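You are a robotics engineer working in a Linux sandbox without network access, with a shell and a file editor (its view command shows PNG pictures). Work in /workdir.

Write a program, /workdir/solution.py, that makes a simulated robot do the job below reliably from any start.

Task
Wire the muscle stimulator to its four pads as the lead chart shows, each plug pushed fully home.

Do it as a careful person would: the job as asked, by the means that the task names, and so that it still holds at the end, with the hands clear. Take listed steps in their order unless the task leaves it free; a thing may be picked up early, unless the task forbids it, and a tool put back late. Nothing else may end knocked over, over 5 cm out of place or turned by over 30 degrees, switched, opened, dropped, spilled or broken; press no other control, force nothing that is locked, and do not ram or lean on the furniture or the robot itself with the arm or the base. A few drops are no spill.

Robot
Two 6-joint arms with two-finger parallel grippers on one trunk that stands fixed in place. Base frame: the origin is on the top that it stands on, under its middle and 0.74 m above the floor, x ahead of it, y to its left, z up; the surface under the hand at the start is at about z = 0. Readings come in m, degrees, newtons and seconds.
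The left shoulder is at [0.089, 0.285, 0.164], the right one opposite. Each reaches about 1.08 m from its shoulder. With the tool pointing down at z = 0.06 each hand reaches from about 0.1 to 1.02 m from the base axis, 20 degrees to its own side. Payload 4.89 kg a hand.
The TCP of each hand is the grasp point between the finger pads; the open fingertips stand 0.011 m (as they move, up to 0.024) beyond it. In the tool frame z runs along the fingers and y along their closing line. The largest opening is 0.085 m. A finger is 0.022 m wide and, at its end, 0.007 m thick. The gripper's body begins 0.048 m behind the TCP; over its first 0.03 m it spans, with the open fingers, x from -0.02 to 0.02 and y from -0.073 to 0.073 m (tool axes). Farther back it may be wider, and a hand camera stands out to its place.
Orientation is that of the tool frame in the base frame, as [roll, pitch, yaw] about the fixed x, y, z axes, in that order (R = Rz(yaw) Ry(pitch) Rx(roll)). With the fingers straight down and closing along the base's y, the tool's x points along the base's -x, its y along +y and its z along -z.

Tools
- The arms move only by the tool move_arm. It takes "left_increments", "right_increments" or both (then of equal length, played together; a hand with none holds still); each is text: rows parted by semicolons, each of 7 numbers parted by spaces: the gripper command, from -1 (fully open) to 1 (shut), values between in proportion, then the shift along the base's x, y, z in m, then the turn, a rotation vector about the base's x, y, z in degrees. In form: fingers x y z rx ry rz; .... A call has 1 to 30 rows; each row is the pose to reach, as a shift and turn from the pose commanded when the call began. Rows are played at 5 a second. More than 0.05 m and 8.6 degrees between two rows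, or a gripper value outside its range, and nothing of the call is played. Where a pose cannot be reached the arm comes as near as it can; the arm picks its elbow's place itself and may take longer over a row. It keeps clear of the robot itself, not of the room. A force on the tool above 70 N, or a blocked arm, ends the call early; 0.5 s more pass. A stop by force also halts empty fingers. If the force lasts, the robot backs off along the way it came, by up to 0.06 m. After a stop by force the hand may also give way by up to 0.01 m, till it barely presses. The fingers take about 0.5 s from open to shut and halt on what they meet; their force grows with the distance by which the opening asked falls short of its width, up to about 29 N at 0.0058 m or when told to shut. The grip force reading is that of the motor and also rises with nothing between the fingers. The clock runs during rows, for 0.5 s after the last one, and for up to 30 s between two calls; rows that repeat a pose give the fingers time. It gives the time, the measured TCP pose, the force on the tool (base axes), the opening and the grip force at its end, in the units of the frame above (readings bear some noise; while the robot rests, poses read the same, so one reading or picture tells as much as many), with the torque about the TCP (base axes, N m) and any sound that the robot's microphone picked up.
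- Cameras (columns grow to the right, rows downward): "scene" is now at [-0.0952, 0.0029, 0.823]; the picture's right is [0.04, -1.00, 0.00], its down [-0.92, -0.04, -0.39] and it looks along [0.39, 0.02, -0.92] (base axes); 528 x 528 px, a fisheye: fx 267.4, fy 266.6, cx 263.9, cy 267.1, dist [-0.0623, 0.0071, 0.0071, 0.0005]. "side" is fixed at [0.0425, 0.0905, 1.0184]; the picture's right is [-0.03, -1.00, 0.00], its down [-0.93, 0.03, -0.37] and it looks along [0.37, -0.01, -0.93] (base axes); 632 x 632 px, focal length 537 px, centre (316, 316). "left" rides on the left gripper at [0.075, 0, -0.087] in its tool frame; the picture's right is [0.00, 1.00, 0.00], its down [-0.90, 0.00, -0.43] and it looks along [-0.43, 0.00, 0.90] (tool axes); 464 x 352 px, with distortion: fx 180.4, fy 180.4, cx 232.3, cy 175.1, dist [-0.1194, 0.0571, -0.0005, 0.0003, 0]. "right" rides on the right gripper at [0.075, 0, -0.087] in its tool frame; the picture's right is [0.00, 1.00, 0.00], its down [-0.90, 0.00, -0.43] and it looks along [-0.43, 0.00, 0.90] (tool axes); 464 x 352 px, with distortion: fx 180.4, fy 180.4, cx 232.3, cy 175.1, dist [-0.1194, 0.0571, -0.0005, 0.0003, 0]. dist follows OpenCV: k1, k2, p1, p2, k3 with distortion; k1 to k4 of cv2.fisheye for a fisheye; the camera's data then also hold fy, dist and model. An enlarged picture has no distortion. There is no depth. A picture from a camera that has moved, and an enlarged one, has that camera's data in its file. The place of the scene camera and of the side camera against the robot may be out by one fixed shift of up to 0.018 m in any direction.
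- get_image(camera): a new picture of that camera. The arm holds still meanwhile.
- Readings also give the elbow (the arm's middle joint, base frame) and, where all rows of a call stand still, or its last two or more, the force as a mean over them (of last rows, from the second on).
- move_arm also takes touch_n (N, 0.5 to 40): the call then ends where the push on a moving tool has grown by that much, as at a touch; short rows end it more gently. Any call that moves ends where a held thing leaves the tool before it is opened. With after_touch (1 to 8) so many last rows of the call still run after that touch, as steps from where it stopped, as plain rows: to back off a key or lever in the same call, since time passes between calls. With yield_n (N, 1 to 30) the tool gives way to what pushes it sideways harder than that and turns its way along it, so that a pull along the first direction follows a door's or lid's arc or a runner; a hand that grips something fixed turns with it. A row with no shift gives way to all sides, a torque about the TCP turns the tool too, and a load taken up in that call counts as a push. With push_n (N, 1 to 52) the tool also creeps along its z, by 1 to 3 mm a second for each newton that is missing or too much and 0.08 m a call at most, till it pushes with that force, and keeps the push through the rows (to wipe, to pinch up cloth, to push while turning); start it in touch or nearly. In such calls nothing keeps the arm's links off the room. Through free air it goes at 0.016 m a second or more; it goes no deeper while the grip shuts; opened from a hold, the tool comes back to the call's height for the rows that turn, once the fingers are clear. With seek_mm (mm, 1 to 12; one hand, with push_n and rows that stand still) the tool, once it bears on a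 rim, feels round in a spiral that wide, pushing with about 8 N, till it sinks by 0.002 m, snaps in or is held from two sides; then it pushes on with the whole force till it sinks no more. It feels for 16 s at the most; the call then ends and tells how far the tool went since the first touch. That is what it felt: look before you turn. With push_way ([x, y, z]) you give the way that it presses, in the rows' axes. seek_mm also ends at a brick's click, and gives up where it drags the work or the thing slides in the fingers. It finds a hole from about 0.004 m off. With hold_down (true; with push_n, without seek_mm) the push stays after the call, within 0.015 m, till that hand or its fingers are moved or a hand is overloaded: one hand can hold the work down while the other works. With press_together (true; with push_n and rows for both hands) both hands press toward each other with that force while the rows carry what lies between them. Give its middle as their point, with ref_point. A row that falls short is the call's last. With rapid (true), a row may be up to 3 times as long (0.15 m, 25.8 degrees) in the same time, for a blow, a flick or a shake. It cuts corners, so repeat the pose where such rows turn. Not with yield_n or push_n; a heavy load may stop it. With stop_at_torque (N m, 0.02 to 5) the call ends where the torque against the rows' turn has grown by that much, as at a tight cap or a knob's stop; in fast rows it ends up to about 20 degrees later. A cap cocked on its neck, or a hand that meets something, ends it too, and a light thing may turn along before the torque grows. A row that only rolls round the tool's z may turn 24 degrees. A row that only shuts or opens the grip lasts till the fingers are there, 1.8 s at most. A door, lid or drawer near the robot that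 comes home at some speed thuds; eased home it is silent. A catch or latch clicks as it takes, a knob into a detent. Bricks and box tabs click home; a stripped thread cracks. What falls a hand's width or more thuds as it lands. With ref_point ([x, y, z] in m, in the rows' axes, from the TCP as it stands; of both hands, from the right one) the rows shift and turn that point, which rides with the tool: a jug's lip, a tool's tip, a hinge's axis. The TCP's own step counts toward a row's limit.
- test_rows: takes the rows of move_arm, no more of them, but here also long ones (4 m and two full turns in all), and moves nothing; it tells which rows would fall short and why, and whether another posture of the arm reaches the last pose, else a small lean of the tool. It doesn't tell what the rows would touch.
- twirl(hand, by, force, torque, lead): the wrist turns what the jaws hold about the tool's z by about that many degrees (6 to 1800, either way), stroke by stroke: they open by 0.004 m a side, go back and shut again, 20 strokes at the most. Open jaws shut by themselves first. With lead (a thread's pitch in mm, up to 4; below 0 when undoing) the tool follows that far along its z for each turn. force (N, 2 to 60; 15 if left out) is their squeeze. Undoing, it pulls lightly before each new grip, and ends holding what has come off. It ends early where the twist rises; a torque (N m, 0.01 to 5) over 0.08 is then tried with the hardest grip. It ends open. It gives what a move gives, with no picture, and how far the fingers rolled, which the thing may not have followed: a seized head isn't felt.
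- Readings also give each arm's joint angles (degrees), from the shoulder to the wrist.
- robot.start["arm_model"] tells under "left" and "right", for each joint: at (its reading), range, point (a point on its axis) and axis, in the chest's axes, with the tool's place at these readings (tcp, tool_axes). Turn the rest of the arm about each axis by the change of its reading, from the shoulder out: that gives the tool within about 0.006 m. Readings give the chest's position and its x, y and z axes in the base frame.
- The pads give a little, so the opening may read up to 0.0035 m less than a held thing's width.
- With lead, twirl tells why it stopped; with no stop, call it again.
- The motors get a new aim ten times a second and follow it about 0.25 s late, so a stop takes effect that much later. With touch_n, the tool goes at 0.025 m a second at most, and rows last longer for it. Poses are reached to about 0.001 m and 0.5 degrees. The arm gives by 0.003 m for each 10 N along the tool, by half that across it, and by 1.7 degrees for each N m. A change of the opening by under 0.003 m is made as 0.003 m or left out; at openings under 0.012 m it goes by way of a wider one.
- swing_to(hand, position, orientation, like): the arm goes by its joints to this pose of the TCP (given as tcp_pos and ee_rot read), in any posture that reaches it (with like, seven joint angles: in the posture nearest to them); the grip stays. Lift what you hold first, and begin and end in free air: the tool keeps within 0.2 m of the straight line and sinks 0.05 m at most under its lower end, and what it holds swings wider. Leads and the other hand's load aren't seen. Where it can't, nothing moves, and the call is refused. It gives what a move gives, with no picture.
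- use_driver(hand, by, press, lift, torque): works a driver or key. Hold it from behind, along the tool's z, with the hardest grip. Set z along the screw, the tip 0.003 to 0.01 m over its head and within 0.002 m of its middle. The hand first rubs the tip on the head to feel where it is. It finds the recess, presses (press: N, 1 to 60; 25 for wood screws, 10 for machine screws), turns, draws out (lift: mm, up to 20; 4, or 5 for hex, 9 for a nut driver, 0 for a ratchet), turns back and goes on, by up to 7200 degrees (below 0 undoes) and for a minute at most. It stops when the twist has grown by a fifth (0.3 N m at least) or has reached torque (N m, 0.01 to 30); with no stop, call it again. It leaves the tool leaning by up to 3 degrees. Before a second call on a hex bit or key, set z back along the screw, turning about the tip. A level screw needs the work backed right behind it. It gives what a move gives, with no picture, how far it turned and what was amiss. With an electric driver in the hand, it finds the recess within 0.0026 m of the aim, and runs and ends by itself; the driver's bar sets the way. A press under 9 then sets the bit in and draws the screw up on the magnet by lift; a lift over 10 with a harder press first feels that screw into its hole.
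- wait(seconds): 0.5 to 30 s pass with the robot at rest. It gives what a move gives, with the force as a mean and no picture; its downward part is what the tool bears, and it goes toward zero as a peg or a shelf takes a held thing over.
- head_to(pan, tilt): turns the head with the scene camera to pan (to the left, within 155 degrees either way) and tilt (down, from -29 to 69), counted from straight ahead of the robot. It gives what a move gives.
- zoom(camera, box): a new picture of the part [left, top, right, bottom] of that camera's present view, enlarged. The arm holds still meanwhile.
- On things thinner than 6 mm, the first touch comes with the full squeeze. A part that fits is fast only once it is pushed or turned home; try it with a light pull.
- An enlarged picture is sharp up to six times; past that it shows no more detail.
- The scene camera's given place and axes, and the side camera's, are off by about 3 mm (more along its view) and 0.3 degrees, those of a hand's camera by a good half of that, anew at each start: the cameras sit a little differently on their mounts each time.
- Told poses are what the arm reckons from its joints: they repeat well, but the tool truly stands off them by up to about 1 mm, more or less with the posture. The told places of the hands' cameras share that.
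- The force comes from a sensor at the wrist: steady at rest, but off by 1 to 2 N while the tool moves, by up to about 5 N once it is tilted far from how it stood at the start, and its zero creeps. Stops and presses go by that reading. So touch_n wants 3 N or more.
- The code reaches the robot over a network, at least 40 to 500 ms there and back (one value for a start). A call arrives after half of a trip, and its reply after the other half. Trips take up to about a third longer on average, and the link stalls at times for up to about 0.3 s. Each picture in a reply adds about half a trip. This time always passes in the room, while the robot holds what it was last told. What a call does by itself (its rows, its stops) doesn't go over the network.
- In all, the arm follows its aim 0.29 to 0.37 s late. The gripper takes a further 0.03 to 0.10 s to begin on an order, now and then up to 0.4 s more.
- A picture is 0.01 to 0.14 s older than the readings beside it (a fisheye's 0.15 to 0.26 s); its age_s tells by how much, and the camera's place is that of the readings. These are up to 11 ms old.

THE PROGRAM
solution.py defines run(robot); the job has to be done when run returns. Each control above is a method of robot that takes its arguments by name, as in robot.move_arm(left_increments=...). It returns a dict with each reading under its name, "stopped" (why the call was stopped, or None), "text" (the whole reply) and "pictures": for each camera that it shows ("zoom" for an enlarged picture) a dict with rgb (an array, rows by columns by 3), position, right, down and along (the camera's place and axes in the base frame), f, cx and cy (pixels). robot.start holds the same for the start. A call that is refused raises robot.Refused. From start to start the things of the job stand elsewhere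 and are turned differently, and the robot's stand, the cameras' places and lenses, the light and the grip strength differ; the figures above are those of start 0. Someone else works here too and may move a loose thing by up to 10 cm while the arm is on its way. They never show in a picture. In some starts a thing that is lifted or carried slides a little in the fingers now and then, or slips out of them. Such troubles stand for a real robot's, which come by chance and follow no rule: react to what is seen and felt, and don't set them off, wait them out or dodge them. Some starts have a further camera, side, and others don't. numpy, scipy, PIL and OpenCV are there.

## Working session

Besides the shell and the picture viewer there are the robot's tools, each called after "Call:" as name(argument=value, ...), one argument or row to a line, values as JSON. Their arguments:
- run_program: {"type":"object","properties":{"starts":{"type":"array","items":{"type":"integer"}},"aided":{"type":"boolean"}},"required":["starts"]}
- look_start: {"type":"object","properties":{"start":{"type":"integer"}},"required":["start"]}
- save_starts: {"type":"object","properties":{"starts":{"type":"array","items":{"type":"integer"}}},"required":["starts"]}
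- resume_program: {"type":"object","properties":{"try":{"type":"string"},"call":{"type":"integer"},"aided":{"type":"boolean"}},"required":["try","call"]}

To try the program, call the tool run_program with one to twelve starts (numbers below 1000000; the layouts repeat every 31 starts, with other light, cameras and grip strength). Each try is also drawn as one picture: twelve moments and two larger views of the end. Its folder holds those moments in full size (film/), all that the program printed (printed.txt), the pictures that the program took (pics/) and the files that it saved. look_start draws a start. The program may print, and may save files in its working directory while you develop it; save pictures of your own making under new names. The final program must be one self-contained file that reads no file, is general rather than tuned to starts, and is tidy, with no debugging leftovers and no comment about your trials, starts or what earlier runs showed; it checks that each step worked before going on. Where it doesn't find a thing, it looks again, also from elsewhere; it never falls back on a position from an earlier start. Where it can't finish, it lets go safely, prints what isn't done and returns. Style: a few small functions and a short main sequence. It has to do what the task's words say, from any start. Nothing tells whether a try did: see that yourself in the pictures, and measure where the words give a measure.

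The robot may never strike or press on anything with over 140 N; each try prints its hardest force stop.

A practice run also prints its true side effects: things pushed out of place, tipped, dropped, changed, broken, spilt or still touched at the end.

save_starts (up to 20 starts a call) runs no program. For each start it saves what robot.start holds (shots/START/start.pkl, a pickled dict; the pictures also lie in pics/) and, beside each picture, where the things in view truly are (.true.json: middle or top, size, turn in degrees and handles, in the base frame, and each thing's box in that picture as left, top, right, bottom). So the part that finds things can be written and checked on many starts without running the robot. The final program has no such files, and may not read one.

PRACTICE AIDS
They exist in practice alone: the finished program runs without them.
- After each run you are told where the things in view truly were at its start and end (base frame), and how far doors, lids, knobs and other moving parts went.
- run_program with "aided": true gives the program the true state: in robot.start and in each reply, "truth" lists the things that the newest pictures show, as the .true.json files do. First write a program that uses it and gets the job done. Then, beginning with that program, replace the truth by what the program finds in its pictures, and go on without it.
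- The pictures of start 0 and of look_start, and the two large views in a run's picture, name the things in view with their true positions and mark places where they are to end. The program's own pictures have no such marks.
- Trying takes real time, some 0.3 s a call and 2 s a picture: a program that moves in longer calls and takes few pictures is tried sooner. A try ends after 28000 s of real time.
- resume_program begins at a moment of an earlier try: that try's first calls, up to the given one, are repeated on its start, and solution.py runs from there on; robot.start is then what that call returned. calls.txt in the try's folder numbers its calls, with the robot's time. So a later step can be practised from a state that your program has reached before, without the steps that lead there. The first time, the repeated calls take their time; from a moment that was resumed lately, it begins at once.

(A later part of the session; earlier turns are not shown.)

```bash
cd /workdir && cat src/p4_plugs.py
```

```text
# ---------------------------------------------------------------- taking a plug

GAPE, MOST_WINDING = 0.026, 240
LEANS = {'pad': (48, 42, 55, 36), 'output': (7, 16, -5, -12, -20)}


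def tool_axes(way, across, lean):
    """Tool axes with the fingers leaning from 'across' toward 'way', and the camera on that side."""
    way, side, across = plug_axes(way, across).T
    z = np.sin(np.radians(lean)) * way + np.cos(np.radians(lean)) * across
    return np.c_[np.cross(side, z), side, z]


def grasp_pose(spot, lean, behind, height):
    """TCP pose with the pads' lowest corner this far behind and above a spot."""
    R = tool_axes(heading(spot[3]), -UP, lean)
    corner = spot[:3] + height * UP - behind * heading(spot[3])
    return corner - R @ [-PAD_HALF * np.sign(lean), 0, FINGERTIP], R


def plug_grasp(plug, lean):
    """TCP pose that takes a lying plug by the rear part of its body."""
    rise, slope = PLUG_RADIUS - 0.0004, np.radians(abs(lean))
    span = min(rise / np.tan(slope), 2 * PAD_HALF * np.cos(slope)) - rise * np.tan(slope)
    return grasp_pose(plug, lean, 0.006 + max(-lean / 2000, 0) + np.sign(lean) * span / 2, 0.0004)


def planned_hold(lean):
    """The middle and the axis, in the tool frame, of a plug taken with this lean."""
    p, R = plug_grasp(np.zeros(4), lean)
    return (PLUG_RADIUS * UP - p) @ R, X @ R


def in_base(pose, hold):
    return pose[0] + pose[1] @ hold[0], pose[1] @ hold[1]


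def backed(pose, distance):
    return shifted(pose, -distance * pose[1][:, 2])


def grasp_room(scene, hand, colour, spot, grasp, opening, own):
    """The least gap round the hand as it comes down on a lead's spot, leaving out that lead within this half width."""
    gaps = [room(scene, hand, shifted(grasp, spot[2] * UP), backed(grasp, 0.045), backed(grasp, 0.09))]
    for other, marks in scene.marks.items():
        x, y, z = ((at_height(marks, spot[2] + 0.003) - grasp[0]) @ grasp[1]).T
        apart = np.max([abs(x) - PAD_HALF, abs(y) - opening / 2 - 0.007, z - FINGERTIP], 0)
        gaps.append(0.004 + 3 * apart[(abs(y) > own) | (other != colour)].min(initial=1))
    return min(gaps)


def plug_room(scene, lead, plug, hand, lean, own=0.011):
    """The room for taking a plug, also if it should prove to lie a little askew."""
    askew = [plug_grasp(plug + [0, 0, plug[2], twist], lean) for twist in (-12, 12)]
    return min(grasp_room(scene, hand, lead.colour, plug, plug_grasp(plug, lean), GAPE, own), 0.012 + room(scene, hand, *askew))


def usable_grips(scene, lead, end):
    """(cost, hand, lean of the fingers, spin at the hole) for each way in which this end can be put in, the best first."""
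    for least in (-0.001, -0.007):
        grips = [(0.001 * rank + choice[1] + 0.005 * lead.grips_tried.count((end, hand, lean)), hand, lean,
                  spin(hand, entry_pose(planned_hold(lean), *scene.hole(lead, end), choice[0], 0)))
                 for hand, (rank, lean) in product(MIRROR, enumerate(LEANS[end]))
                 if (choice := choose_across(scene, lead, end, hand, planned_hold(lean), least))]
        if grips:
            return sorted(grips)
    raise Trouble(f'its {end} is out of reach')


def winding(plug, hand, lean, final):
    """How far the hand turns from taking a plug to this final spin; too far, and the cord winds round it."""
    return abs(spin(hand, plug_grasp(plug, lean)) - final)


def setbacks_at(lead, spot):
    return sum(near(spot, [other], 0.025) for other in lead.setbacks)


def lies_well(scene, lead):
    """Whether a loose lead lies near its pad, under nothing and with nothing tall in between."""
    marks, plugs, hole = scene.marks[lead.colour], np.array(scene.plugs[lead.colour]), scene.hole(lead, 'pad')[0]
    if len(plugs) < 2 or not (near(plugs, [hole], 0.47) & scene.by_the_board(plugs)).all():
        return False
    tall = np.vstack([scene.clutter, footprint(scene.poses['output'], CASE)[:, :2]])
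    return lead.moved or not (pinned_by(scene, lead) or near(np.linspace(marks[::10], hole[:2], 20), tall, 0.012).any())


def choose_plug(scene, lead, grips):
    """(plug, end, hand, lean) for the lead's next plug, such that a loose second one can be taken after it; or None."""
    plugs, (end, *later) = scene.plugs[lead.colour], grips
    if later and not lies_well(scene, lead):
        return None

    def gap(option):
        plug, _, hand, lean = option
        second = [max(plug_room(scene, lead, other, *grip[1:3], 1) for grip in grips['output'])
                  for other in plugs if other is not plug]
        return min([plug_room(scene, lead, plug, hand, lean)] + [max(gap, 0.003) if lead.moved else gap for gap in second])
    options = []
    for plug, (cost, hand, lean, final) in product(plugs, grips[end]):
        wound, setbacks = winding(plug, hand, lean, final), setbacks_at(lead, plug)
        if setbacks < 2 and wound < MOST_WINDING:
            cost += distance_to(plug, [scene.hole(lead, end)[0]]) / 1000 + 0.004 * setbacks + max(wound - 140, 0) / 15000
            options.append((cost, (plug, end, hand, lean)))
    return best_of(options, gap)


def sight(arm, colour, spot, z, finder):
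    """Of the poses that the finder picks out in the hand camera's view, the one most like this spot."""
    step = 0.001
    xy = grid(spot[:2] - 0.06, spot[:2] + 0.06, step)
    view = top_view([arm.look(spot[:3] + z * UP, 2.2)], at_height(xy, spot[2] + z))
    found = [other + [0, 0, spot[2], 0]
             for other in finder(lead_mask(view, colour, step), xy, step, spot[3] + np.arange(-45, 46, 3))
             if near(other, [spot], 0.03)]
    if not found:
        raise Trouble(f'the {colour} lead is not where it was')
    return min(found, key=lambda other: np.linalg.norm(other[:2] - spot[:2]) + abs(other[3] - spot[3]) / 2000)


def come_down(arm, scene, grasp, leeway):
    """Lower the open fingers to a grasp; whatever lies beneath them may stop them short by this leeway."""
    if clearance(scene, arm.hand, grasp) < -0.012:
        raise Trouble('there is no room for the hand')
    arm.go(shifted(backed(grasp, 0.012), 0.01 * UP), 0.03)
    arm.play(straight(arm.told, grasp, 0.004), touch_n=6)
    if np.linalg.norm(arm.pose[0] - grasp[0]) > leeway:
        raise Trouble('something lies in the way of the fingers')


def pick_plug(arm, scene, lead, plug, lean):
    """Pick a plug off the table; gives its middle and axis in the tool frame."""
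    arm.opening = GAPE
    travel(arm, scene, backed(plug_grasp(plug, lean), 0.09))
    plug = sight(arm, lead.colour, plug, PLUG_RADIUS, find_plugs)
    come_down(arm, scene, plug_grasp(plug, lean), 0.0028)
    middle = plug[:3] + PLUG_RADIUS * UP
    pic = arm.look(middle, 4.5)
    middle, axis = fit_plug(pic, lead.colour, middle, heading(plug[3]), (0.003, 0.003, 0.003, 5, 3))
    if cord_beside(pic, middle - 0.002 * UP, axis, HUES, (0.008, 0.0125)):
        lead.setbacks.append(plug[:2])
        raise Trouble('a cord lies across its plug')
    sag = turn(Y, 0.5 + lean / 20)  # The weight of the cord turns the plug a little in the fingers.
    hold = (middle - arm.pose[0]) @ arm.pose[1] * [1, 0, 1], sag @ unit(axis @ arm.pose[1] * [1, 0, 1])
    DEBUG.append(('hold', *hold))
    arm.take(scene.anchor(lead))
    arm.go(shifted(arm.told, 0.08 * UP), 0.02)
    return check_hold(arm, lead.colour, hold)


def check_hold(arm, colour, hold):
    """How the plug sits in the fingers now."""
    if not 0.009 < arm.width < 0.0135:
        raise Trouble(f'the {colour} plug is not in the fingers')
    pic = arm.look(in_base(arm.pose, hold)[0] + 0.003 * arm.pose[1] @ hold[1], 4.5)
    middle, axis = in_base(arm.pose, hold)
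    off = (fit_plug(pic, colour, middle, axis, (0.004, 0.003, 0.0002, 0.1, 0.1))[0] - middle) @ arm.pose[1]
    aside = hold[0][1] + off[1]
    aside += finger_middle(pic, shifted(arm.pose, aside * arm.pose[1][:, 1]), arm.width)
    DEBUG.append(('aside', round(float(hold[0][1] + off[1]) * 1e3, 2), round(float(aside) * 1e3, 2), round(float(off @ hold[1]) * 1e3, 1)))
    return hold[0] * [1, 0, 1] + aside * Y + off @ hold[1] * hold[1], hold[1]


def leaving(pose):
    """Two poses that take the open fingers off a lead: backward, then upward."""
    return backed(pose, 0.05), shifted(backed(pose, 0.05), 0.07 * UP)


def let_go(arm, opening=GAPE):
    arm.grip(opening)
    arm.taken_at = arm.anchor = None
    clear, above = leaving(arm.told)
    arm.play(straight(arm.told, clear, 0.02) + straight(clear, above, 0.03))


# ---------------------------------------------------------------- plugging in

MISSES = (0, 0), (0, 1.6), (0, -1.6), (1.5, 0), (-1.5, 0), (0, 3.2), (0, -3.2)


def entry_pose(hold, hole, way, across, depth):
    """TCP pose that puts the held pin's tip this deep into a hole, with the fingers leaning to 'across'."""
    R = plug_axes(way, across) @ plug_axes(hold[1], UP).T
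    return hole + (depth - PIN - BODY / 2) * way - R @ hold[0], R


def viewpoints(hold, end, hole, way, across):
    """Poses on the way to a hole: to take in the whole thing, to aim, to come down from, and just before the hole."""
    pose = entry_pose(hold, hole, way, across, 0)
    if end == 'pad':
        return [(hole + 0.16 * UP - 0.05 * across, tool_axes(way, across, 62)),
                *(shifted(pose, z * UP) for z in (0.04, 0.025, 0.005))]
    return [shifted(pose, by) for by in (0.05 * way + 0.06 * UP - 0.08 * across, 0.025 * way + 0.068 * UP,
                                         0.046 * UP - 0.012 * way, -0.012 * way)]


def stretch(hand, pose):
    """The share of its length that the arm needs for a pose."""
    q = inverse(hand, pose)
    return 9 if q is None else np.cos(np.radians(q[2] / 2))


def can_bear(scene, hand, pose):
    """Whether the arm has room at a pose over the stimulator, also once it has come down and given way under its push."""
    if clearance(scene, hand, pose, alone=True) < 0.004:
        return False
    sunk = forward(hand, inverse(hand, pose))[1] - [0, 0, 0.045, 0]
    return min(scene.gap_to(sunk), (sunk[:, 2] - sunk[:, 3]).min()) > 0.005


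def brace_options(scene, hand):
    """Costs and poses for pressing on the stimulator with this hand, and the balls that then cover its arm."""
    if hand not in scene.braces:
        found = []
        for v, side, lean, yaw in product((-0.083, 0, 0.083), range(-120, 121, 20), (15, 35, 55, 68), (-90, 0, 90, 180)):
            R = turn(heading(side + 90), lean) @ tool_axes(heading(yaw), -UP, 0)
            pose = placed(scene.poses['output'], [0.025, v, CASE_TOP + 0.02]) - FINGERTIP * R[:, 2], R
            if stretch(hand, pose) < 0.97 and can_bear(scene, hand, pose):
                found.append((lean / 10000, pose, arm_balls(hand, inverse(hand, pose))))
        scene.braces[hand] = found
    return scene.braces[hand]


def arm_gaps(options, hand, poses):
    """For each of the other arm's options, the room that it leaves this one at these poses, also as it bears down."""
    if not options or any(inverse(hand, pose) is None for pose in poses):
        return np.array([-1])
    theirs = np.array([balls for *_, balls in options])
    return np.min([arms_apart(arm_balls(hand, inverse(hand, pose)) + [0, 0, sunk, 0], theirs)
                   for pose in poses for sunk in (0, 0.025)], 0)


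def choose_across(scene, lead, end, hand, hold, least=-0.008):
    """The way that the fingers lean to at the hole, and its cost; None if they have no room there."""
    (hole, way), taken_at = scene.hole(lead, end), scene.arms[hand].taken_at
    if end == 'pad':
        options = [(abs(a - 90) / 30000, heading(a) * MIRROR[hand]) for a in range(-90, 270, 15)]
    else:
        options = [(a ** 2 / 400000, turn(way, a) @ -UP) for a in range(-55, 56, 5)]
    if end == 'pad' and taken_at is not None:
        options = [(cost + max(abs(spin(hand, entry_pose(hold, hole, way, across, 0)) - spin(hand, taken_at)) - 140, 0) / 15000,
                    across) for cost, across in options]

    def gap(option):
        poses = [*viewpoints(hold, end, hole, way, option[0]), entry_pose(hold, hole, way, option[0], PIN)]
        free = min(room(scene, hand, *poses, *leaving(poses[-1]) * (end == 'pad')), *((0.985 - stretch(hand, pose)) / 3 for pose in poses))
        if end == 'pad' or free < least:
            return free
        return min(free, arm_gaps(brace_options(scene, OTHER[hand]), hand, poses[-2:]).max() / 2)
    choice = best_of([(cost, (across, cost)) for cost, across in options], gap, 0.008, least)
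    return choice and (choice[0], choice[1] + max(0.008 - gap(choice), 0))


def locate(scene, end, pic):
    """Find the board or the stimulator again in a picture; True if it is about where it was."""
    before = scene.poses[end]
    pose = find_flat([pic], end, before[:2] - 0.12, before[:2] + 0.12, before[3] + np.arange(-30, 31, 3), 0.3)
    if pose is None:
        raise Trouble(f'the {THINGS[end]} is not where it was')
    still = np.linalg.norm(pose[:2] - before[:2]) < 0.03 and abs(pose[3] - before[3]) < 10
    scene.poses[end] = fit_flat(pic, end, pose) if still else pose
    scene.map_obstacles()
    return still


def carry(arm, scene, lead, end, hold):
    """Bring the held plug over its hole and find the thing again there; gives the way the fingers lean to."""
    for _ in range(3):
        choice = choose_across(scene, lead, end, arm.hand, hold)
        if choice is None:
            raise Trouble('there is no room to put its plug in')
        goal, via = viewpoints(hold, end, *scene.hole(lead, end), choice[0])[0], []
        if arm.anchor is not None and np.linalg.norm(goal[0] - arm.told[0]) > 0.2:
            tops = [(at_height(arm.anchor[:2], z), goal[1]) for z in (0.38, 0.34, 0.3, 0.26, 0.22)]
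            via = [top for top in tops if clearance(scene, arm.hand, top) > 0][:1]
        travel(arm, scene, goal, via, 0.035)
        if locate(scene, end, arm.look(placed(scene.poses[end], 0.04 * UP), 1.25)):
            better = choose_across(scene, lead, end, arm.hand, hold) if end == 'output' else None
            return (better if better and better[0] @ choice[0] > 0.9 else choice)[0]
    raise Trouble(f'the {THINGS[end]} does not keep still')


def depth_of(arm, hold, hole, way):
    middle, axis = in_base(arm.pose, hold)
    return (middle + (BODY / 2 + PIN) * axis - hole) @ way


def take_aim(arm, scene, lead, end, hold, across):
    """Measure the thing from close by; gives its hole and the way in."""
    hole, way = scene.hole(lead, end)
    arm.go(viewpoints(hold, end, hole, way, across)[1], 0.03)
    middle = hole if end == 'pad' else placed(scene.poses[end], [0.01, 0, CASE_TOP])
    scene.poses[end] = fit_flat(arm.look(middle, 2 if end == 'pad' else 1.5), end, scene.poses[end])
    return scene.hole(lead, end)


def brace(scene, lead, hand, way):
    """Set the other hand over the stimulator, clear of this one; gives the force that it has to press with.

    The farther it stands beside the line of the push, the harder it has to press.
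    """
    arm, at = scene.arms[OTHER[hand]], scene.arms[hand].pose
    options, braces = [], brace_options(scene, arm.hand)
    for (cost, pose, _), gap in zip(braces, arm_gaps(braces, hand, [at, shifted(at, 0.01 * way)])):
        aside = abs(np.cross(backed(pose, -FINGERTIP)[0] - at[0], way)[2])
        tried = sum(angle_of(pose[1] @ R.T) < 35 for R in lead.braces_tried)
        options.append((cost + aside ** 2 + 0.01 * tried, (pose, gap, aside)))
    for _ in range(4):
        choice = best_of(options, lambda option: min(option[1], 0.015 + clearance(scene, arm.hand, backed(option[0], 0.06))),
                         0.025, -0.012)
        if choice is None:
            break
        arm.opening = 0.012
        try:
            travel(arm, scene, backed(choice[0], 0.06))
        except Trouble:
            options = [pair for pair in options if angle_of(pair[1][0][1] @ choice[0][1].T) > 35]
            continue
        arm.bracing = True
        lead.braces_tried.append(choice[0][1])
        arm.play(straight(arm.told, choice[0], 0.02))
        return min(32 + 130 * choice[2], 50)
    raise Trouble('there is no room to hold the stimulator')


def bear_down(arm, force):
    """Press on the stimulator's top and keep pressing."""
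    arm.play([arm.told] * 8, push_n=force, push_way=[0, 0, -1], hold_down=True)
    if arm.force[2] < force / 2:
        raise Trouble(f'the {arm.hand} hand does not bear on the stimulator')


def ease_off(arm):
    """Take the hand off the stimulator; the arm has given way by as much as it pressed."""
    arm.play(straight(arm.told, shifted(arm.told, (0.0006 * max(arm.force[2], 0) + 0.004) * UP), 0.01))
    arm.play(straight(arm.told, backed(arm.told, 0.06), 0.03))
    arm.bracing = False


def cord_in_gap(arm, hold, hole):
    """Whether a cord lies between a held plug and the pad below it, as thick in the picture as it would be there."""
    pic, step = arm.look(hole + 0.008 * UP, 4), 0.0002
    middle, axis = in_base(arm.pose, hold)
    gap = (hole - middle) @ axis - BODY / 2
    v, w = np.moveaxis(grid((-0.014, -0.008), (0.014, gap + 0.008), step), -1, 0)
    view = top_view([pic], hole + v[..., None] * arm.pose[1][:, 1] + w[..., None] * UP)
    for colour in HUES:
        mask = cv2.morphologyEx(np.uint8(tint(view, colour) > 0.4), cv2.MORPH_CLOSE, disc(0.0012, step))
        thick, bulky = (cv2.morphologyEx(mask, cv2.MORPH_OPEN, disc(width, step)) for width in (0.0024, 0.0046))
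        cord = (thick > cv2.dilate(bulky, disc(0.002, step))) & inside(v, w, (-0.0065, 0.0065, 0, gap - 0.001))
        DEBUG.append(('gap', colour, round(cord.sum() * step ** 2 * 1e6, 1)))
        if cord.sum() * step ** 2 > 7e-6:
            return True
    return False


def shed_cords(arm, scene, hold, hole, across):
    """Bring the pin down to a pad with no cord under the plug: where one gets there, sweep in from a side instead."""
    low = entry_pose(hold, hole, -UP, across, -0.0015)
    sides = [0.032 * turn(UP, a) @ across for a in (90, 0, -90, 180)]
    for side in [side for side in sides if room(scene, arm.hand, shifted(low, side)) > -0.003][:3]:
        if not cord_in_gap(arm, hold, hole):
            return
        beyond = -0.7 * side * (room(scene, arm.hand, shifted(low, -0.7 * side)) > -0.003)
        corners = [arm.told] + [shifted(low, by) for by in (0.05 * UP, 0.05 * UP + side, side, beyond, 0.003 * UP)]
        arm.follow([pose for a, b in zip(corners, corners[1:]) for pose in straight(a, b, 0.0125) + [b]])


def find_hole(arm, hold, hole, way, across, force):
    """Try the pin lightly at and round the aim; True once it enters."""
    for miss in MISSES:
        aim = hole + plug_axes(way, across)[:, 1:] @ miss / 1000
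        arm.follow([entry_pose(hold, aim, way, across, -0.0025)])
        arm.play(straight(arm.told, entry_pose(hold, aim, way, across, 0.007), 0.001), touch_n=force)
        DEBUG.append(('peck', miss, round(float(depth_of(arm, hold, hole, way)) * 1e3, 1), hold))
        if depth_of(arm, hold, hole, way) > 0.0027:
            return True
        arm.follow([entry_pose(hold, aim, way, across, -0.005)])
    return False


def push(arm, hold, hole, way, force):
    left = max(PIN - depth_of(arm, hold, hole, way), 0.002)
    arm.play(straight(arm.told, shifted(arm.told, (left + 0.009) * way), 0.0016), touch_n=force)
    if abs(arm.force @ way) > 6:
        arm.play([shifted(arm.pose, -0.0005 * way)])


def push_home(scene, lead, arm, end, hold, hole, way):
    """Push the entered plug till it snaps home, and let go; where it binds, a new grip lets it set itself straight."""
    if end == 'output':
        arm.taken_at = None
        weight = brace(scene, lead, arm.hand, way)
    for again, force in enumerate((17, 25, 32)):
        if again:
            arm.grip(0.017)
            arm.grip(0)
        if end == 'output':
            bear_down(scene.arms[OTHER[arm.hand]], weight)
        push(arm, hold, hole, way, force)
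        if end == 'pad' and depth_of(arm, hold, hole, way) < 0.0065:
            raise Trouble(f'the {lead.colour} plug stands beside its hole')
        DEBUG.append(('pushed', round(float(depth_of(arm, hold, hole, way)) * 1e3, 1), (in_base(arm.pose, hold)[0] + BODY / 2 * in_base(arm.pose, hold)[1] - hole) @ plug_axes(way, arm.pose[1][:, 2]) * 1e3))
        if 'snap' in arm.heard:
            lead.snapped.add(end)
            lead.gaps.pop(end, None)
            if depth_of(arm, hold, hole, way) > PIN - 0.001:
                break
    let_go(arm)


def plug_in(scene, lead, plug, end, hand, lean):
    """Pick up a plug and put it into this end's hole."""
    arm = scene.arms[hand]
    lead.grips_tried.append((end, hand, lean))
    hold = pick_plug(arm, scene, lead, plug, lean)
    across = carry(arm, scene, lead, end, hold)
    lead.moved = True
    for force in (6, 9):
        hole, way = take_aim(arm, scene, lead, end, hold, across)
        hold = check_hold(arm, lead.colour, hold)
        above, before = viewpoints(hold, end, hole, way, across)[2:]
        arm.follow(straight(arm.told, above, 0.03) + straight(above, before, 0.025))
        if end == 'pad':
            shed_cords(arm, scene, hold, hole, across)
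        if find_hole(arm, hold, hole, way, across, force):
            lead.seated[end] = hand, hold
            scene.map_obstacles()
            return push_home(scene, lead, arm, end, hold, hole, way)
        arm.follow([before] + straight(before, above, 0.025))
    raise Trouble(f'the {lead.colour} plug does not enter its hole')


def push_again(scene, lead, end):
    """Take hold of a plug that stands out of its hole, and push it home."""
    hand, hold = lead.seated[end]
    arm = scene.arms[hand]
    arm.opening = GAPE
    lead.setbacks.append(scene.hole(lead, end)[0][:2])
    across = carry(arm, scene, lead, end, hold)
    hole, way = take_aim(arm, scene, lead, end, hold, across)
    grasp = entry_pose(hold, hole, way, across, PIN - lead.gaps[end])
    arm.go(backed(grasp, 0.04), 0.03)
    arm.go(grasp, 0.005, touch_n=8)
    arm.grip(0)
    if not 0.009 < arm.width < 0.0165:
        raise Trouble(f'the {lead.colour} plug is not in the fingers')
    push_home(scene, lead, arm, end, hold, hole, way)
```

```bash
cd /workdir && cat src/p5_cords.py
```

```text
# ---------------------------------------------------------------- moving things out of the way

PINCH = 0.02
FEET = [(SHOULDER * mirror * [1, 1, 0], 0.075) for mirror in MIRROR.values()] + [(0.02 * X, 0.045)]


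def pinch_pose(spot, flip, lean, height=0.0):
    return grasp_pose(spot + [0, 0, 0, flip], lean, 0, height)


def is_plug(scene, lead, spot):
    return any(spot is plug for plug in scene.plugs[lead.colour])


def tip_pose(case, hand, stance, height):
    """TCP pose with one tip of the shut fingers this high over the stimulator's end on this hand's side."""
    side, (twist, lean, roll) = -MIRROR[hand][1], stance
    inward = heading(case[3] - side * 90)
    R = turn(inward, roll) @ turn(np.cross(inward, UP), lean) @ tool_axes(heading(case[3] + twist), -UP, 0)
    tip = R @ [-PAD_HALF * np.sign(R[2, 0].round(2)), -0.007 * np.sign(R[2, 1]), FINGERTIP]
    return placed(case, [0, side * (CASE[3] - 0.01), CASE_TOP + height]) - tip, R


def tip_options(scene, hand):
    """Costs and stances for tipping the stimulator with this hand, and the balls that then cover its arm."""
    found = []
    for stance in product((0, 180), (20, 35, 50), (0, -25, 25)):
        pose = tip_pose(scene.poses['output'], hand, stance, 0.02)
        if can_bear(scene, hand, pose) and clearance(scene, hand, shifted(pose, 0.08 * UP), alone=True) > 0.002:
            found.append(((stance[1] + abs(stance[2])) / 5000, stance, arm_balls(hand, inverse(hand, pose))))
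    return found


def lifting(hand, grasp, height=0.35):
    """Poses that draw the fingers back from a pinch, then raise them upright and clear of the arm's own base."""
    clear, top, base = backed(grasp, 0.09), at_height(grasp[0][:2], height), SHOULDER * MIRROR[hand]
    top[0] = max(top[0], base[0] + np.sqrt(max(0.27 ** 2 - (top[1] - base[1]) ** 2, 0)))
    upright = tool_axes(np.cross(UP, grasp[1][:, 1]), -UP, 0)
    return straight(grasp, clear, 0.03) + straight(clear, (top, upright), 0.03)


def pinches(scene, lead, places, onward, tipper=None):
    """Unlike ways (hand, spot, stance, note) of taking a lead at one of the (cost, spot, note) places, the best first.

    The hand also needs room at the poses that onward gives for it. If a hand has to tip the stimulator meanwhile,
    the other one takes the lead and leaves it room.
    """
    hands, tips = ([OTHER[tipper]], tip_options(scene, tipper)) if tipper else (MIRROR, [])
    stances = list(product((0, 180), (0, -20, 20), (0, -20, 20, -35, 35)))
    options = [(cost + (abs(lean) + abs(twist)) / 4000 + 0.004 * (spot[1] * MIRROR[hand][1] > 0.15)
                + 0.02 * setbacks_at(lead, spot), (hand, spot, (flip + twist, lean), note))
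               for (cost, spot, note), hand, (flip, twist, lean) in product(places, hands, stances)]

    def gap(option):
        hand, spot, stance, note = option
        grasp, widths = pinch_pose(spot, *stance), (GAPE, 0.011) if is_plug(scene, lead, spot) else (PINCH, 0.006)
        least = grasp_room(scene, hand, lead.colour, spot, grasp, *widths)
        if least <= -0.002:
            return least
        poses = onward(hand, grasp, note)
        return min(least, room(scene, hand, *poses), 0.008 + arm_gaps(tips, hand, [grasp, *poses]).max() if tipper else 1)

    def alike(a, b):
        return a[0] == b[0] and near(a[1], [b[1]], 0.04) and heading(a[1][3] + a[2][0]) @ heading(b[1][3] + b[2][0]) > 0
    while choice := best_of(options, gap, least=-0.002):
        yield choice
        options = [pair for pair in options if not alike(pair[1], choice)]


def pinch(arm, scene, lead, spot, stance):
    """Take a lead between the fingertips."""
    arm.opening = GAPE if is_plug(scene, lead, spot) else PINCH
    travel(arm, scene, backed(pinch_pose(spot, *stance), 0.09))
    if is_plug(scene, lead, spot):
        spot = sight(arm, lead.colour, spot, PLUG_RADIUS, find_plugs)
    else:
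        spot = sight(arm, lead.colour, spot, 0.0015, lambda *view: find_cord(*view, 0.003))
    come_down(arm, scene, pinch_pose(spot, *stance, -0.001), 0.0105)
    middle, others = spot[:3] + 0.003 * UP, [colour for colour in HUES if colour != lead.colour]
    if cord_beside(arm.look(middle, 4.5), middle, heading(spot[3] + stance[0]), others, (0, arm.opening / 2)):
        raise Trouble('another cord lies between the fingers')
    arm.take(scene.anchor(lead))
    if not 0.0012 < arm.width < 0.0135:
        raise Trouble('it is not in the fingers')
    arm.play([shifted(arm.told, 0.005 * UP)])


def pinned_by(scene, lead):
    """The end ('pad', 'output') whose thing may stand on the cord of a lead that lies as it was found; or None."""
    if lead.moved or lead.seated:
        return None
    hidden = scene.cover('output')
    onward = [(spot[:3] + t * heading(spot[3]))[:2] for spot in scene.cords[lead.colour] if near(spot, hidden, 0.025)
              for t in np.linspace(-0.12, 0.12, 25)]
    marks, case = scene.marks[lead.colour], hidden if lead.snags else footprint(scene.poses['output'], CASE)
    if near(np.vstack([marks, *onward]), case, 0.008).any():
        return 'output'
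    return 'pad' if near(marks, footprint(scene.poses['pad'], BOARD), 0.008).any() else None


def must_go(scene, lead):
    """Whether a loose lead lies under something, or where the hands need room before the outputs."""
    before = footprint(scene.poses['output'], (-0.18, -0.05, -0.11, 0.11))
    return bool(pinned_by(scene, lead)) or not lead.seated and near(scene.marks[lead.colour], before, 0.005).sum() > 50


def along_cord(start, spots, longest, limit):
    """The length of the shortest chain of links, each about in line with the cord, from a start to each spot."""
    poses = np.array([start, *spots])
    links = poses[:, None, :2] - poses[:, :2]
    lengths = np.linalg.norm(links, axis=-1)
    askew = abs(links[..., 0] * np.cos(np.radians(poses[:, 3])) + links[..., 1] * np.sin(np.radians(poses[:, 3]))) < 0.75 * lengths
    askew[0] &= np.isfinite(start[3])
    return dijkstra(lengths * ~(askew | askew.T) * (lengths < longest), indices=0, limit=limit)[1:]


def loose_end_places(scene, lead):
    """(cost, spot, hang) for lifting a half-wired lead; hang is the most cord that can lie beyond the spot."""
    spots, plugs, anchor = scene.cords[lead.colour], scene.plugs[lead.colour], scene.anchor(lead)
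    runs = 0.85 * along_cord(np.r_[scene.shadow(anchor), 0, np.nan], spots, 0.1, CORD)
    hangs = CORD - np.where(np.isfinite(runs), runs, distance_to(np.reshape(spots, (-1, 4)), [anchor]))
    for plug in plugs:
        hangs = np.minimum(hangs, 0.02 + along_cord(np.r_[placed(plug, -0.02 * X), plug[3]], spots, 0.032, 0.14))
    return [(0, plug, 0) for plug in plugs] + [(0.01 + hang / 6, spot, hang) for spot, hang in zip(spots, hangs) if hang < 0.3]


def lift_places(scene, lead, pinned):
    """(cost, spot, hang) for lifting a loose lead: mid-cord, but close to a plug if it has to be drawn from under something."""
    marks, plugs = scene.marks[lead.colour], scene.plugs[lead.colour]
    ends, places = [placed(plug, 0.005 * X)[:2] for plug in plugs] or [marks[marks[:, 0].argmin()]], []
    for spot in scene.cords[lead.colour] + plugs:
        hang = min(distance_to(spot, ends), CORD / 2)
        if not pinned:
            places.append(((CORD / 2 - hang) / 5, spot, hang))
        elif hang < 0.13:
            places.append(((abs(hang - 0.04) + abs(spot[1] - scene.poses[pinned][1])) / 5, spot, hang))
    return places


def free_places(scene, lead, length, farthest):
    """(cost, place) pairs: free places for the plugs of a lead whose cord is laid out along the place's heading."""
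    hard = np.vstack([scene.clutter] + [ring(foot, radius, 24)[0][:, :2] for foot, radius in FEET]
                     + [footprint(scene.poses[end], box)[:, :2] for end, (box, _) in SHAPES.items()])
    soft = np.vstack([marks for colour, marks in scene.marks.items() if colour != lead.colour])
    xy = grid((0.14, -0.34), (0.56, 0.9), 0.025).reshape(-1, 2)
    yaws = np.arange(-180, 180, 15) if lead.seated else np.arange(-120, 121, 15)
    hole, costs = scene.hole(lead, next(iter(lead.seated), 'pad'))[0][:2], []
    far = np.linalg.norm(xy - hole, axis=1)
    detour = np.where((far < farthest) & (scene.by_the_board(xy) | bool(lead.seated)), 0, 0.15 if must_go(scene, lead) else np.inf)
    for yaw in yaws:
        if lead.seated:  # The cord should run on toward its seated end, and not double back over the plug.
            course = (1 - unit(hole - xy) @ heading(yaw)[:2]) / 30 + np.maximum(0.27 - far, 0) / 6
        else:
            course = np.maximum(far - 0.25, 0) / 10 + abs(yaw) / 30000
        line = xy[:, None] + np.linspace(-0.035, length + 0.02, 10)[:, None] * heading(yaw)[:2]
        gaps = [distance_to(line, points, 0.1) for points in (hard, soft)]
        plugs, cord = np.minimum(*gaps)[:, :3].min(1), gaps[0].min(1)
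        surveyed = inside(line[..., 0], line[..., 1], (0.07, 0.64, -0.46, min(scene.wall, 1) - 0.05)).all(1)
        costs.append(np.where((plugs > 0.025) & (cord > 0.015) & surveyed, detour, np.inf)
                     + np.maximum(0.075 - plugs, 0) + np.maximum(0.06 - cord, 0) / 2
                     + np.maximum(0.04 - gaps[1], 0).mean(1) / 3 + course)
    return sorted([(row[k], np.r_[spot, 0, yaws[k]]) for spot, row in zip(xy, np.transpose(costs))
                   for k in row.argsort()[:7:2] if row[k] < np.inf], key=lambda pair: pair[0])


def takeable(scene, place, grips):
    """The share of the plugs that one of these grips could take, of those that come to lie about at this place."""
    plugs = [place + [*aside * heading(place[3] + 90), 180 + twist]
             for aside, twist in ((-0.03, -33), (0.03, -16), (0, 0), (-0.03, 16), (0.03, 33))]
    return np.mean([any(winding(plug, hand, lean, final) < MOST_WINDING - 10
                        and all(clearance(scene, hand, backed(plug_grasp(plug, lean), back)) > 0.003 for back in (0, 0.09))
                        for _, hand, lean, final in grips) for plug in plugs])


def landings(scene, lead, grips, start, places):
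    """(cost, place) pairs: of the free places, some good ones near the start where the lead's plugs could be taken."""
    found = []
    for cost, place in places:
        if len(found) > 40 and cost > sorted(pair[0] for pair in found)[20]:
            break
        shares = np.array([takeable(scene, place, choices) for choices in grips.values()])
        tried = sum(near(place, [other], 0.06) and heading(place[3]) @ heading(other[3]) > 0.85 for other in lead.landings)
        if shares[0]:
            found.append((cost + 0.06 * (1 - shares).sum() + 0.03 * tried + distance_to(place, [start]) / 60, place))
    return found


def laying(drop):
    """The hand's way, from the place where a hanging plug is set down, that lays out the cord above it."""
    if drop < 0.35:
        return np.array([[0, 0, drop + 0.04], [drop + 0.02, 0, 0.034 if drop else 0.028]])
    return np.array([[0, 0.03, drop + 0.04], [0.22, 0.03, drop - 0.18], [0.22, -0.03, drop - 0.23], [CORD - drop, -0.03, 0.036]])


def leashed(poses, anchor, reach):
    """The poses, each drawn toward the anchor, if there is one, till it is within this reach."""
    if anchor is None:
        return poses
    return [(anchor + (p - anchor) * min(reach / np.linalg.norm(p - anchor), 1), R) for p, R in poses]


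def plan_carry(scene, lead, grips, hand, spot, stance, hang):
    """A place where a pinched lead's plugs can be taken, how high to lift it, and poses that lay it out there; or None."""
    grasp, anchor, reach = pinch_pose(spot, *stance), scene.anchor(lead), CORD - hang - 0.04
    drop = min(hang, 0.14) if lead.seated else CORD - hang
    tops = leashed([lifting(hand, grasp, z)[-1] for z in (min(drop + 0.21, 0.62), min(drop + 0.15, 0.54), 0.35)], anchor, reach)
    top, steps = next((pose for pose in tops if clearance(scene, hand, pose) > 0), tops[-1]), laying(drop)
    plug = min(scene.plugs[lead.colour], key=lambda plug: distance_to(spot, [plug]), default=None)
    if plug is None or hang > 0.15:
        sides = {90: 0, -90: 0}
    else:
        ahead = heading(plug[3]) if plug is spot else plug[:3] - spot[:3]
        facing = 180 * int(ahead @ heading(spot[3] + stance[0]) > 0)
        sides = {facing: 0} if hang < 0.02 else {facing: 0, facing - 45: 0.003, facing + 45: 0.003, 90: 0.01, -90: 0.01}

    def corners(place, side):
        R = tool_axes(heading(place[3] + side), -UP, 0)
        return leashed([(p, R) for p in placed(place, [[*steps[0, :2], min(top[0][2], 0.54)], *steps])], anchor, reach)

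    def poses(option):
        return [pose for a, b in zip([top, *corners(*option)], corners(*option)) for pose in straight(a, b, 0.025)]
    farthest = np.sqrt(max(reach ** 2 - drop ** 2, 0.22 ** 2)) if lead.seated else 1
    places = (pair for pair in free_places(scene, lead, steps[:, 0].max(), min(farthest, 0.42))
              if any(room(scene, hand, *corners(pair[1], side)) > 0.002 for side in sides))
    choice = best_of([(cost + sides[side] + abs((place[3] + side - spot[3] - stance[0] + 180) % 360 - 180) / 30000, (place, side))
                      for cost, place in landings(scene, lead, grips, spot, places) for side in sides],
                     lambda option: room(scene, hand, *poses(option)[::-2]))
    DEBUG.append(('landing', hand, spot, stance, hang, choice))
    return choice and (choice[0], top[0][2], poses(choice))


def plan_move(scene, lead, grips):
    """(hand, spot, stance, hang, place, height, poses) for carrying a lead to where its loose plugs can be taken."""
    marks, pinned, anchor = scene.marks[lead.colour], pinned_by(scene, lead), scene.anchor(lead)
    if not len(marks):
        raise Trouble('it is not in view')
    places = loose_end_places(scene, lead) if lead.seated else lift_places(scene, lead, pinned)
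    tipper = 'right' if marks[:, 1].mean() > scene.poses['output'][1] else 'left'

    def onward(hand, grasp, hang):
        return leashed(lifting(hand, grasp, 0.25 if lead.seated else 0.35)[::-3], anchor, CORD - hang)
    for choice in islice(pinches(scene, lead, places, onward, tipper if pinned == 'output' else None), 5):
        if carrying := plan_carry(scene, lead, grips, *choice):
            return *choice, *carrying
    raise Trouble('there is no room to move it')


def tip_up(arm, scene, stroke):
    """Bear on the stimulator's end on this arm's side and draw it outward, so that its other end comes up."""
    options, lifter = tip_options(scene, arm.hand), scene.arms[OTHER[arm.hand]]
    gaps = arm_gaps(options, lifter.hand, [lifter.pose, *lifting(lifter.hand, lifter.pose)[::-3]])
    choice = best_of([(cost, (stance, gap)) for (cost, stance, _), gap in zip(options, gaps)], lambda option: option[1],
                     least=-0.012)
    if choice is None:
        raise Trouble('there is no room to tip the stimulator off it')
    arm.opening = 0
    travel(arm, scene, tip_pose(scene.poses['output'], arm.hand, choice[0], 0.1), least=-0.012)
    with suppress(Trouble):  # The other hand may hide it.
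        locate(scene, 'output', arm.look(placed(scene.poses['output'], 0.04 * UP), 1.25))
    arm.bracing, drag = True, -stroke * MIRROR[arm.hand][1] * heading(scene.poses['output'][3] + 90)
    arm.go(tip_pose(scene.poses['output'], arm.hand, choice[0], 0.02), 0.02)
    bear_down(arm, 52)
    arm.play(straight(arm.told, shifted(arm.told, drag), 0.002))
    return drag


def move_lead(scene, lead, hand, spot, stance, hang, place, height, path):
    """Lift a lead, feeling whether it snags, and carry it to where its plugs can be taken."""
    arm, helper, tries = scene.arms[hand], scene.arms[OTHER[hand]], min(lead.snags, 2)
    pinned = pinned_by(scene, lead) == 'output'
    pinch(arm, scene, lead, spot, stance)
    drag = tip_up(helper, scene, 0.02 + 0.003 * tries) if pinned else None
    feel = {'touch_n': 5 + tries} if pinned or tries or lead.seated or is_plug(scene, lead, spot) else {}
    free = arm.play(leashed(lifting(hand, arm.told, height), arm.anchor, CORD - hang), 6, **feel)
    if not free:
        lead.snags += 1
        arm.play(straight(arm.told, shifted(arm.taken_at, 0.015 * UP), 0.02), touch_n=6)
        let_go(arm, GAPE)
    if pinned:
        helper.play(straight(helper.told, shifted(helper.told, -0.75 * drag), 0.002))
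        ease_off(helper)
        park(helper, scene)
    if not free:
        raise Trouble('it does not come up freely')
    arm.follow(straight(arm.told, path[0], 0.025) + path[1:], **feel if lead.seated and hang else {})
    lead.moved = True
    lead.landings.append(place)
    let_go(arm, GAPE)


def foot_touched(scene, lead):
    """The foot of the robot that a lead lies against or very close to, or None."""
    for foot, radius in FEET:
        if near(scene.marks[lead.colour], scene.shadow(np.linspace(foot, foot + 0.1 * UP, 6)), radius + 0.022).sum() > 5:
            return foot
    return None


def choose_tug(scene, lead):
    """(hand, spot, stance, step) for drawing a lead's cord away from the robot's foot, and not away from its pad."""
    foot, marks, pad = foot_touched(scene, lead), scene.marks[lead.colour], scene.hole(lead, 'pad')[0]
    closest, places = marks[distance_to(marks, [foot]).argmin()], []
    for spot, veer, length in product(scene.cords[lead.colour], (0, -30, 30, -60, 60), (0.13, 0.1, 0.07)):
        step = length * turn(UP, veer) @ unit(spot[:3] - foot) + 0.015 * UP
        before, after = distance_to(np.array([spot[:3], spot[:3] + step]), [pad])
        if near(spot, [closest], 0.17) and before > max(after - 0.03, 0.1):
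            places.append((distance_to(spot, [closest]) / 5 + abs(veer) / 10000 + (0.13 - length) / 5, spot, step))
    for choice in pinches(scene, lead, places, lambda _, grasp, step: [shifted(grasp, share * step) for share in (0.5, 1)]):
        return choice
    raise Trouble('there is no room to take it')


def tug_cord(scene, lead, hand, spot, stance, step):
    """Draw a wired cord aside till it is taut, gently enough to leave its plugs in."""
    arm = scene.arms[hand]
    lead.tugs += 1
    pinch(arm, scene, lead, spot, stance)
    arm.play(straight(arm.told, shifted(arm.told, step), 0.005), 30, touch_n=4)
    let_go(arm, PINCH)


def plan_slide(scene):
    """(hand, pose, stroke) for sliding the stimulator back a little, if no hand fits between it and the robot."""
    case = scene.poses['output']
    way, blockers = heading(case[3]), np.vstack([at_height(scene.clutter, 0), footprint(scene.poses['pad'], BOARD)])
    u, v, _ = ((blockers - case[:3]) @ turn(UP, case[3])).T
    stroke = min(0.245 - distance_to(placed(case, SOCKETS), [foot for foot, _ in FEET]).min(),
                 scene.first.poses['output'][0] + 0.033 - case[0],
                 u[inside(u, v, (CASE[1], 1, CASE[2], CASE[3]))].min(initial=1) - CASE[1] - 0.005)
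    if stroke < 0.018:
        return None
    options = []
    for hand, lean, aside, before in product(MIRROR, (12, 5), range(-60, 61, 10), (0.03, 0.022)):
        R = tool_axes(way, turn(way, aside) @ -UP, lean)
        pose = placed(case, [CASE[0] - before, 0, 0.028]) - R @ [PAD_HALF, 0, FINGERTIP], R
        options.append((abs(aside) / 20000 - lean / 3000 - before / 2, (hand, pose, stroke)))
    return best_of(options, lambda option: room(scene, option[0], option[1], backed(option[1], 0.06)), least=-0.005)


def slide_back(scene, _, hand, pose, stroke):
    """Feel for the stimulator's front with shut fingers, and push it back by this stroke."""
    arm, way = scene.arms[hand], heading(scene.poses['output'][3])
    arm.opening = 0
    travel(arm, scene, backed(pose, 0.06), least=-0.01)
    arm.go(pose, 0.02, touch_n=6)
    if arm.play(straight(arm.told, shifted(arm.told, 0.06 * way), 0.003), touch_n=4):
        raise Trouble('the stimulator is not where it was')
    arm.go(shifted(arm.told, (stroke + 0.002) * (way + 0.1 * UP)), 0.003, touch_n=35)
```

```bash
cd /workdir && cat src/p6_main.py devtail.py t13.py ed.py
```

```text
# ---------------------------------------------------------------- the job

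MOST_STEPS, MOST_TUGS = 60, 4


def open_work(scene):
    """The leads that are not wired or lie against the robot, the most urgent first.

    The pads nearer the stimulator come first, so that no cord arches over a pad that is still empty.
    """
    def urgency(lead):
        marks = scene.marks[lead.colour]
        return ((len(lead.setbacks) + len(lead.landings)) // 5, not lead.seated, not must_go(scene, lead),
                -PADS[lead.pad, 1], not len(marks) or not scene.by_the_board(marks.mean(0)), lead.output)
    return sorted([lead for lead in scene.leads
                   if lead.undone() or lead.tugs < MOST_TUGS and foot_touched(scene, lead) is not None], key=urgency)


def plan_step(scene, lead):
    """What to do next for a lead: the place that is concerned, the action and its further arguments."""
    if not lead.undone():
        choice = choose_tug(scene, lead)
        return choice[1], tug_cord, choice
    case, loose = scene.poses['output'], [end for end in THINGS if end not in lead.seated]
    for end in lead.undone():
        if end in lead.seated and setbacks_at(lead, scene.hole(lead, end)[0]) < 4:
            return scene.hole(lead, end)[0], push_again, [end]
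    if not loose:
        raise Trouble('its plug does not go home')
    if not setbacks_at(lead, case) and (choice := plan_slide(scene)):
        return case, slide_back, choice
    grips = {end: usable_grips(scene, lead, end) for end in loose}
    if choice := choose_plug(scene, lead, grips):
        return choice[0], plug_in, choice
    choice = plan_move(scene, lead, grips)
    return choice[1], move_lead, choice


def put_back(arm, scene):
    arm.play(straight(arm.told, shifted(arm.told, 0.03 * UP), 0.02))
    travel(arm, scene, shifted(arm.taken_at, 0.04 * UP), step=0.03)
    arm.play(straight(arm.told, shifted(arm.taken_at, 0.003 * UP), 0.005), touch_n=6)


def withdraw(scene):
    """Put back what a hand still holds, lift the hands clear and park both arms."""
    arms = sorted(scene.arms.values(), key=lambda arm: not arm.bracing)
    for arm in arms:
        if arm.taken_at is not None and arm.width > 0.001:
            with suppress(Trouble):
                put_back(arm, scene)
        if arm.bracing:
            ease_off(arm)
        elif arm.opening == 0 or arm.pose[0][2] < 0.1:
            let_go(arm)
    for arm in arms + arms:
        if abs(arm.q - PARK).max() > 3:
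            with suppress(Trouble):
                park(arm, scene)


def calibrate(head, scene):
    """Correct the head camera's place by where a hand camera sees the board."""
    head.calibrated, lead = True, scene.leads[0]
    _, hand, lean, _ = usable_grips(scene, lead, 'pad')[0]
    try:
        carry(scene.arms[hand], scene, lead, 'pad', planned_hold(lean))
    finally:
        withdraw(scene)
    board = scene.poses['pad']
    if locate(scene, 'pad', head.look(footprint(board, 1.25 * np.array(BOARD)))):
        head.correct(at_height(board[:2], 0) - scene.poses['pad'][:3])
        DEBUG.append(('shift', head.shift))


def take_step(scene):
    """Do one step for the most urgent lead that allows one."""
    for lead in open_work(scene):
        try:
            place, action, arguments = plan_step(scene, lead)
        except Trouble as trouble:
            print(f'{lead.colour} lead: {trouble}')
            continue
        DEBUG.append(('state', {l.colour: list(l.seated) for l in scene.leads}))
        DEBUG.append(('work', lead.colour, lead.undone(), action.__name__, place, arguments[1:] if action is plug_in else arguments[2:] if action in (slide_back, tug_cord) else ''))
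        try:
            action(scene, lead, *arguments)
        except Trouble as trouble:
            print(f'{lead.colour} lead: {trouble}')
            lead.setbacks.append(place[:2])
        return withdraw(scene)
    raise Trouble('no lead can be worked on')


def clear_the_view(arms):
    """Raise the arms that are not parked, then swing them to where they park."""
    arms = [arm for arm in arms.values() if abs(arm.q - PARK).max() > 3]
    for arm in arms:
        arm.opening = GAPE
        arm.play(swung(arm.hand, arm.q, np.r_[arm.q[0], PARK[1:]], 0.045))
    for arm in arms:
        arm.play(swung(arm.hand, arm.q, PARK, 0.045))


def report(leads):
    """Print what is left undone."""
    ends = [f'the {lead.colour} lead into {f"pad {lead.letter}" if end == "pad" else f"output {lead.output + 1}"}'
            for lead in leads for end in lead.undone()]
    print('Not done:', ', '.join(ends) or ('a cord still lies against the robot' if leads else 'none of the wiring'))


def run(robot):
    arms, head, leads = {hand: Arm(robot, hand) for hand in MIRROR}, Head(robot), []
    pans = [0, 15, -15, 30, 0, 8]
    head.aim(pans.pop(0))
    for _ in range(MOST_STEPS):
        try:
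            clear_the_view(arms)
            leads = leads or read_wiring(head)
            scene = survey(head, arms, leads)
            if not head.calibrated:
                calibrate(head, scene)
            elif open_work(scene):
                take_step(scene)
            else:
                return
        except Trouble as trouble:
            print(trouble)
            if not pans:
                break
            head.aim(pans.pop(0))
    report(leads)


# ---- dev wrapper
import pickle, time, sys
np.set_printoptions(precision=4, suppress=True, linewidth=220)
_LOG = open('log.txt', 'w', buffering=1)
class _D(list):
    def append(self, x):
        print('   ', x, file=_LOG)
        if type(x) is tuple and type(x[0]) is str and x[0] == 'work':
            _W.append((x[1], x[3]))
            if len(_W) > 30 or len(_W) > 5 and len(set(_W[-6:])) == 1: raise SystemExit
_W = []
DEBUG = _D()
class _Spy:
    def __init__(s, r): s.r, s.start, s.Refused, s.n, s.calls, s.last, s.t0 = r, r.start, r.Refused, 0, 0, r.start, time.time()
    def __getattr__(s, name):
        def call(**kw):
            out = getattr(s.r, name)(**kw); s.calls += 1
            f = sys._getframe(1); who = []
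            while f and len(who) < 4:
                if f.f_code.co_name not in ('play', 'follow', 'go', '<listcomp>', 'call', '<lambda>'): who.append(f.f_code.co_name)
                f = f.f_back
            who = '<'.join(who[:3])
            if name == 'move_arm':
                s.last = out; h = 'left' if 'left_increments' in kw else 'right'
                print(s.calls, f"t{out['t']:.0f}", who, h[0], np.array(out[h+'_tcp_pos']), np.round(out[h+'_ee_rot']).astype(int).tolist(), 'F', out[h+'_wrist_force'], 'w', out[h+'_width'], out[h+'_finger_force'], ('oF '+str(out[OTHER[h]+'_wrist_force'])) if np.abs(out[OTHER[h]+'_wrist_force']).max()>4 else '', [l for l in out['text'].split('\n') if 'sound' in l or 'click' in l or 'thud' in l or 'hear' in l or 'hardest' in l] or '', (out['stopped'] or '')[:90].replace('stopped in ','').replace('the force on the tool changed by as much as was asked','TOUCH'), file=_LOG)
            elif name == 'zoom':
                pic = out['pictures']['zoom']; s.n += 1
                pickle.dump({'pic': pic, 'who': who, 'cam': kw['camera'], 'truth': out.get('truth'), 'read': {k: v for k, v in s.last.items() if k not in ('pictures', 'truth', 'arm_model')}}, open(f'z{s.n:03d}.pkl', 'wb'))
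                print(s.calls, f'z{s.n:03d}', who, kw['camera'], f'real {time.time()-s.t0:.0f}', file=_LOG)
            return out
        return call
_run = globals().get('trial') or run
_print = print
def print(*a, **k):
    _print(*a, **k)
    if 'file' not in k:
        _print('##', *a, file=_LOG); _N.append(1)
        if len(_N) > 14 and _run is _real: raise SystemExit
_N, _real = [], run
def run(robot):
    with suppress(SystemExit): _run(_Spy(robot))

def trial(robot):
    arms = {h: Arm(robot, h) for h in MIRROR}
    arm, other = arms['left'], arms['right']; arm.opening = 0; other.opening = 0.012
    way = heading(5)
    for _ in range(3):
        by = (other.force * [1, 1, 0] - 12 * way) * 0.0003
        other.play([shifted(other.told, by * k / 2) for k in (1, 2, 2, 2)], push_n=50, push_way=[0, 0, -1], hold_down=True)
        print(by, other.pose[0], other.force)
    arm.play(straight(arm.told, shifted(arm.told, 0.018 * way), 0.0016), touch_n=17)
    print(arm.pose[0], arm.force, arm.heard)
    let_go(arm)
    robot.get_image(camera='scene')
def edit(name, *pairs):
    s=open(f'src/{name}').read()
    for a,b in pairs:
        assert s.count(a)==1,(name,a[:60],s.count(a))
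        s=s.replace(a,b)
    open(f'src/{name}','w').write(s)
def between(name,a,b,new):
    s=open(f'src/{name}').read(); i=s.index(a); j=s.index(b,i) if b else len(s)
    open(f'src/{name}','w').write(s[:i]+new+s[j:])
```

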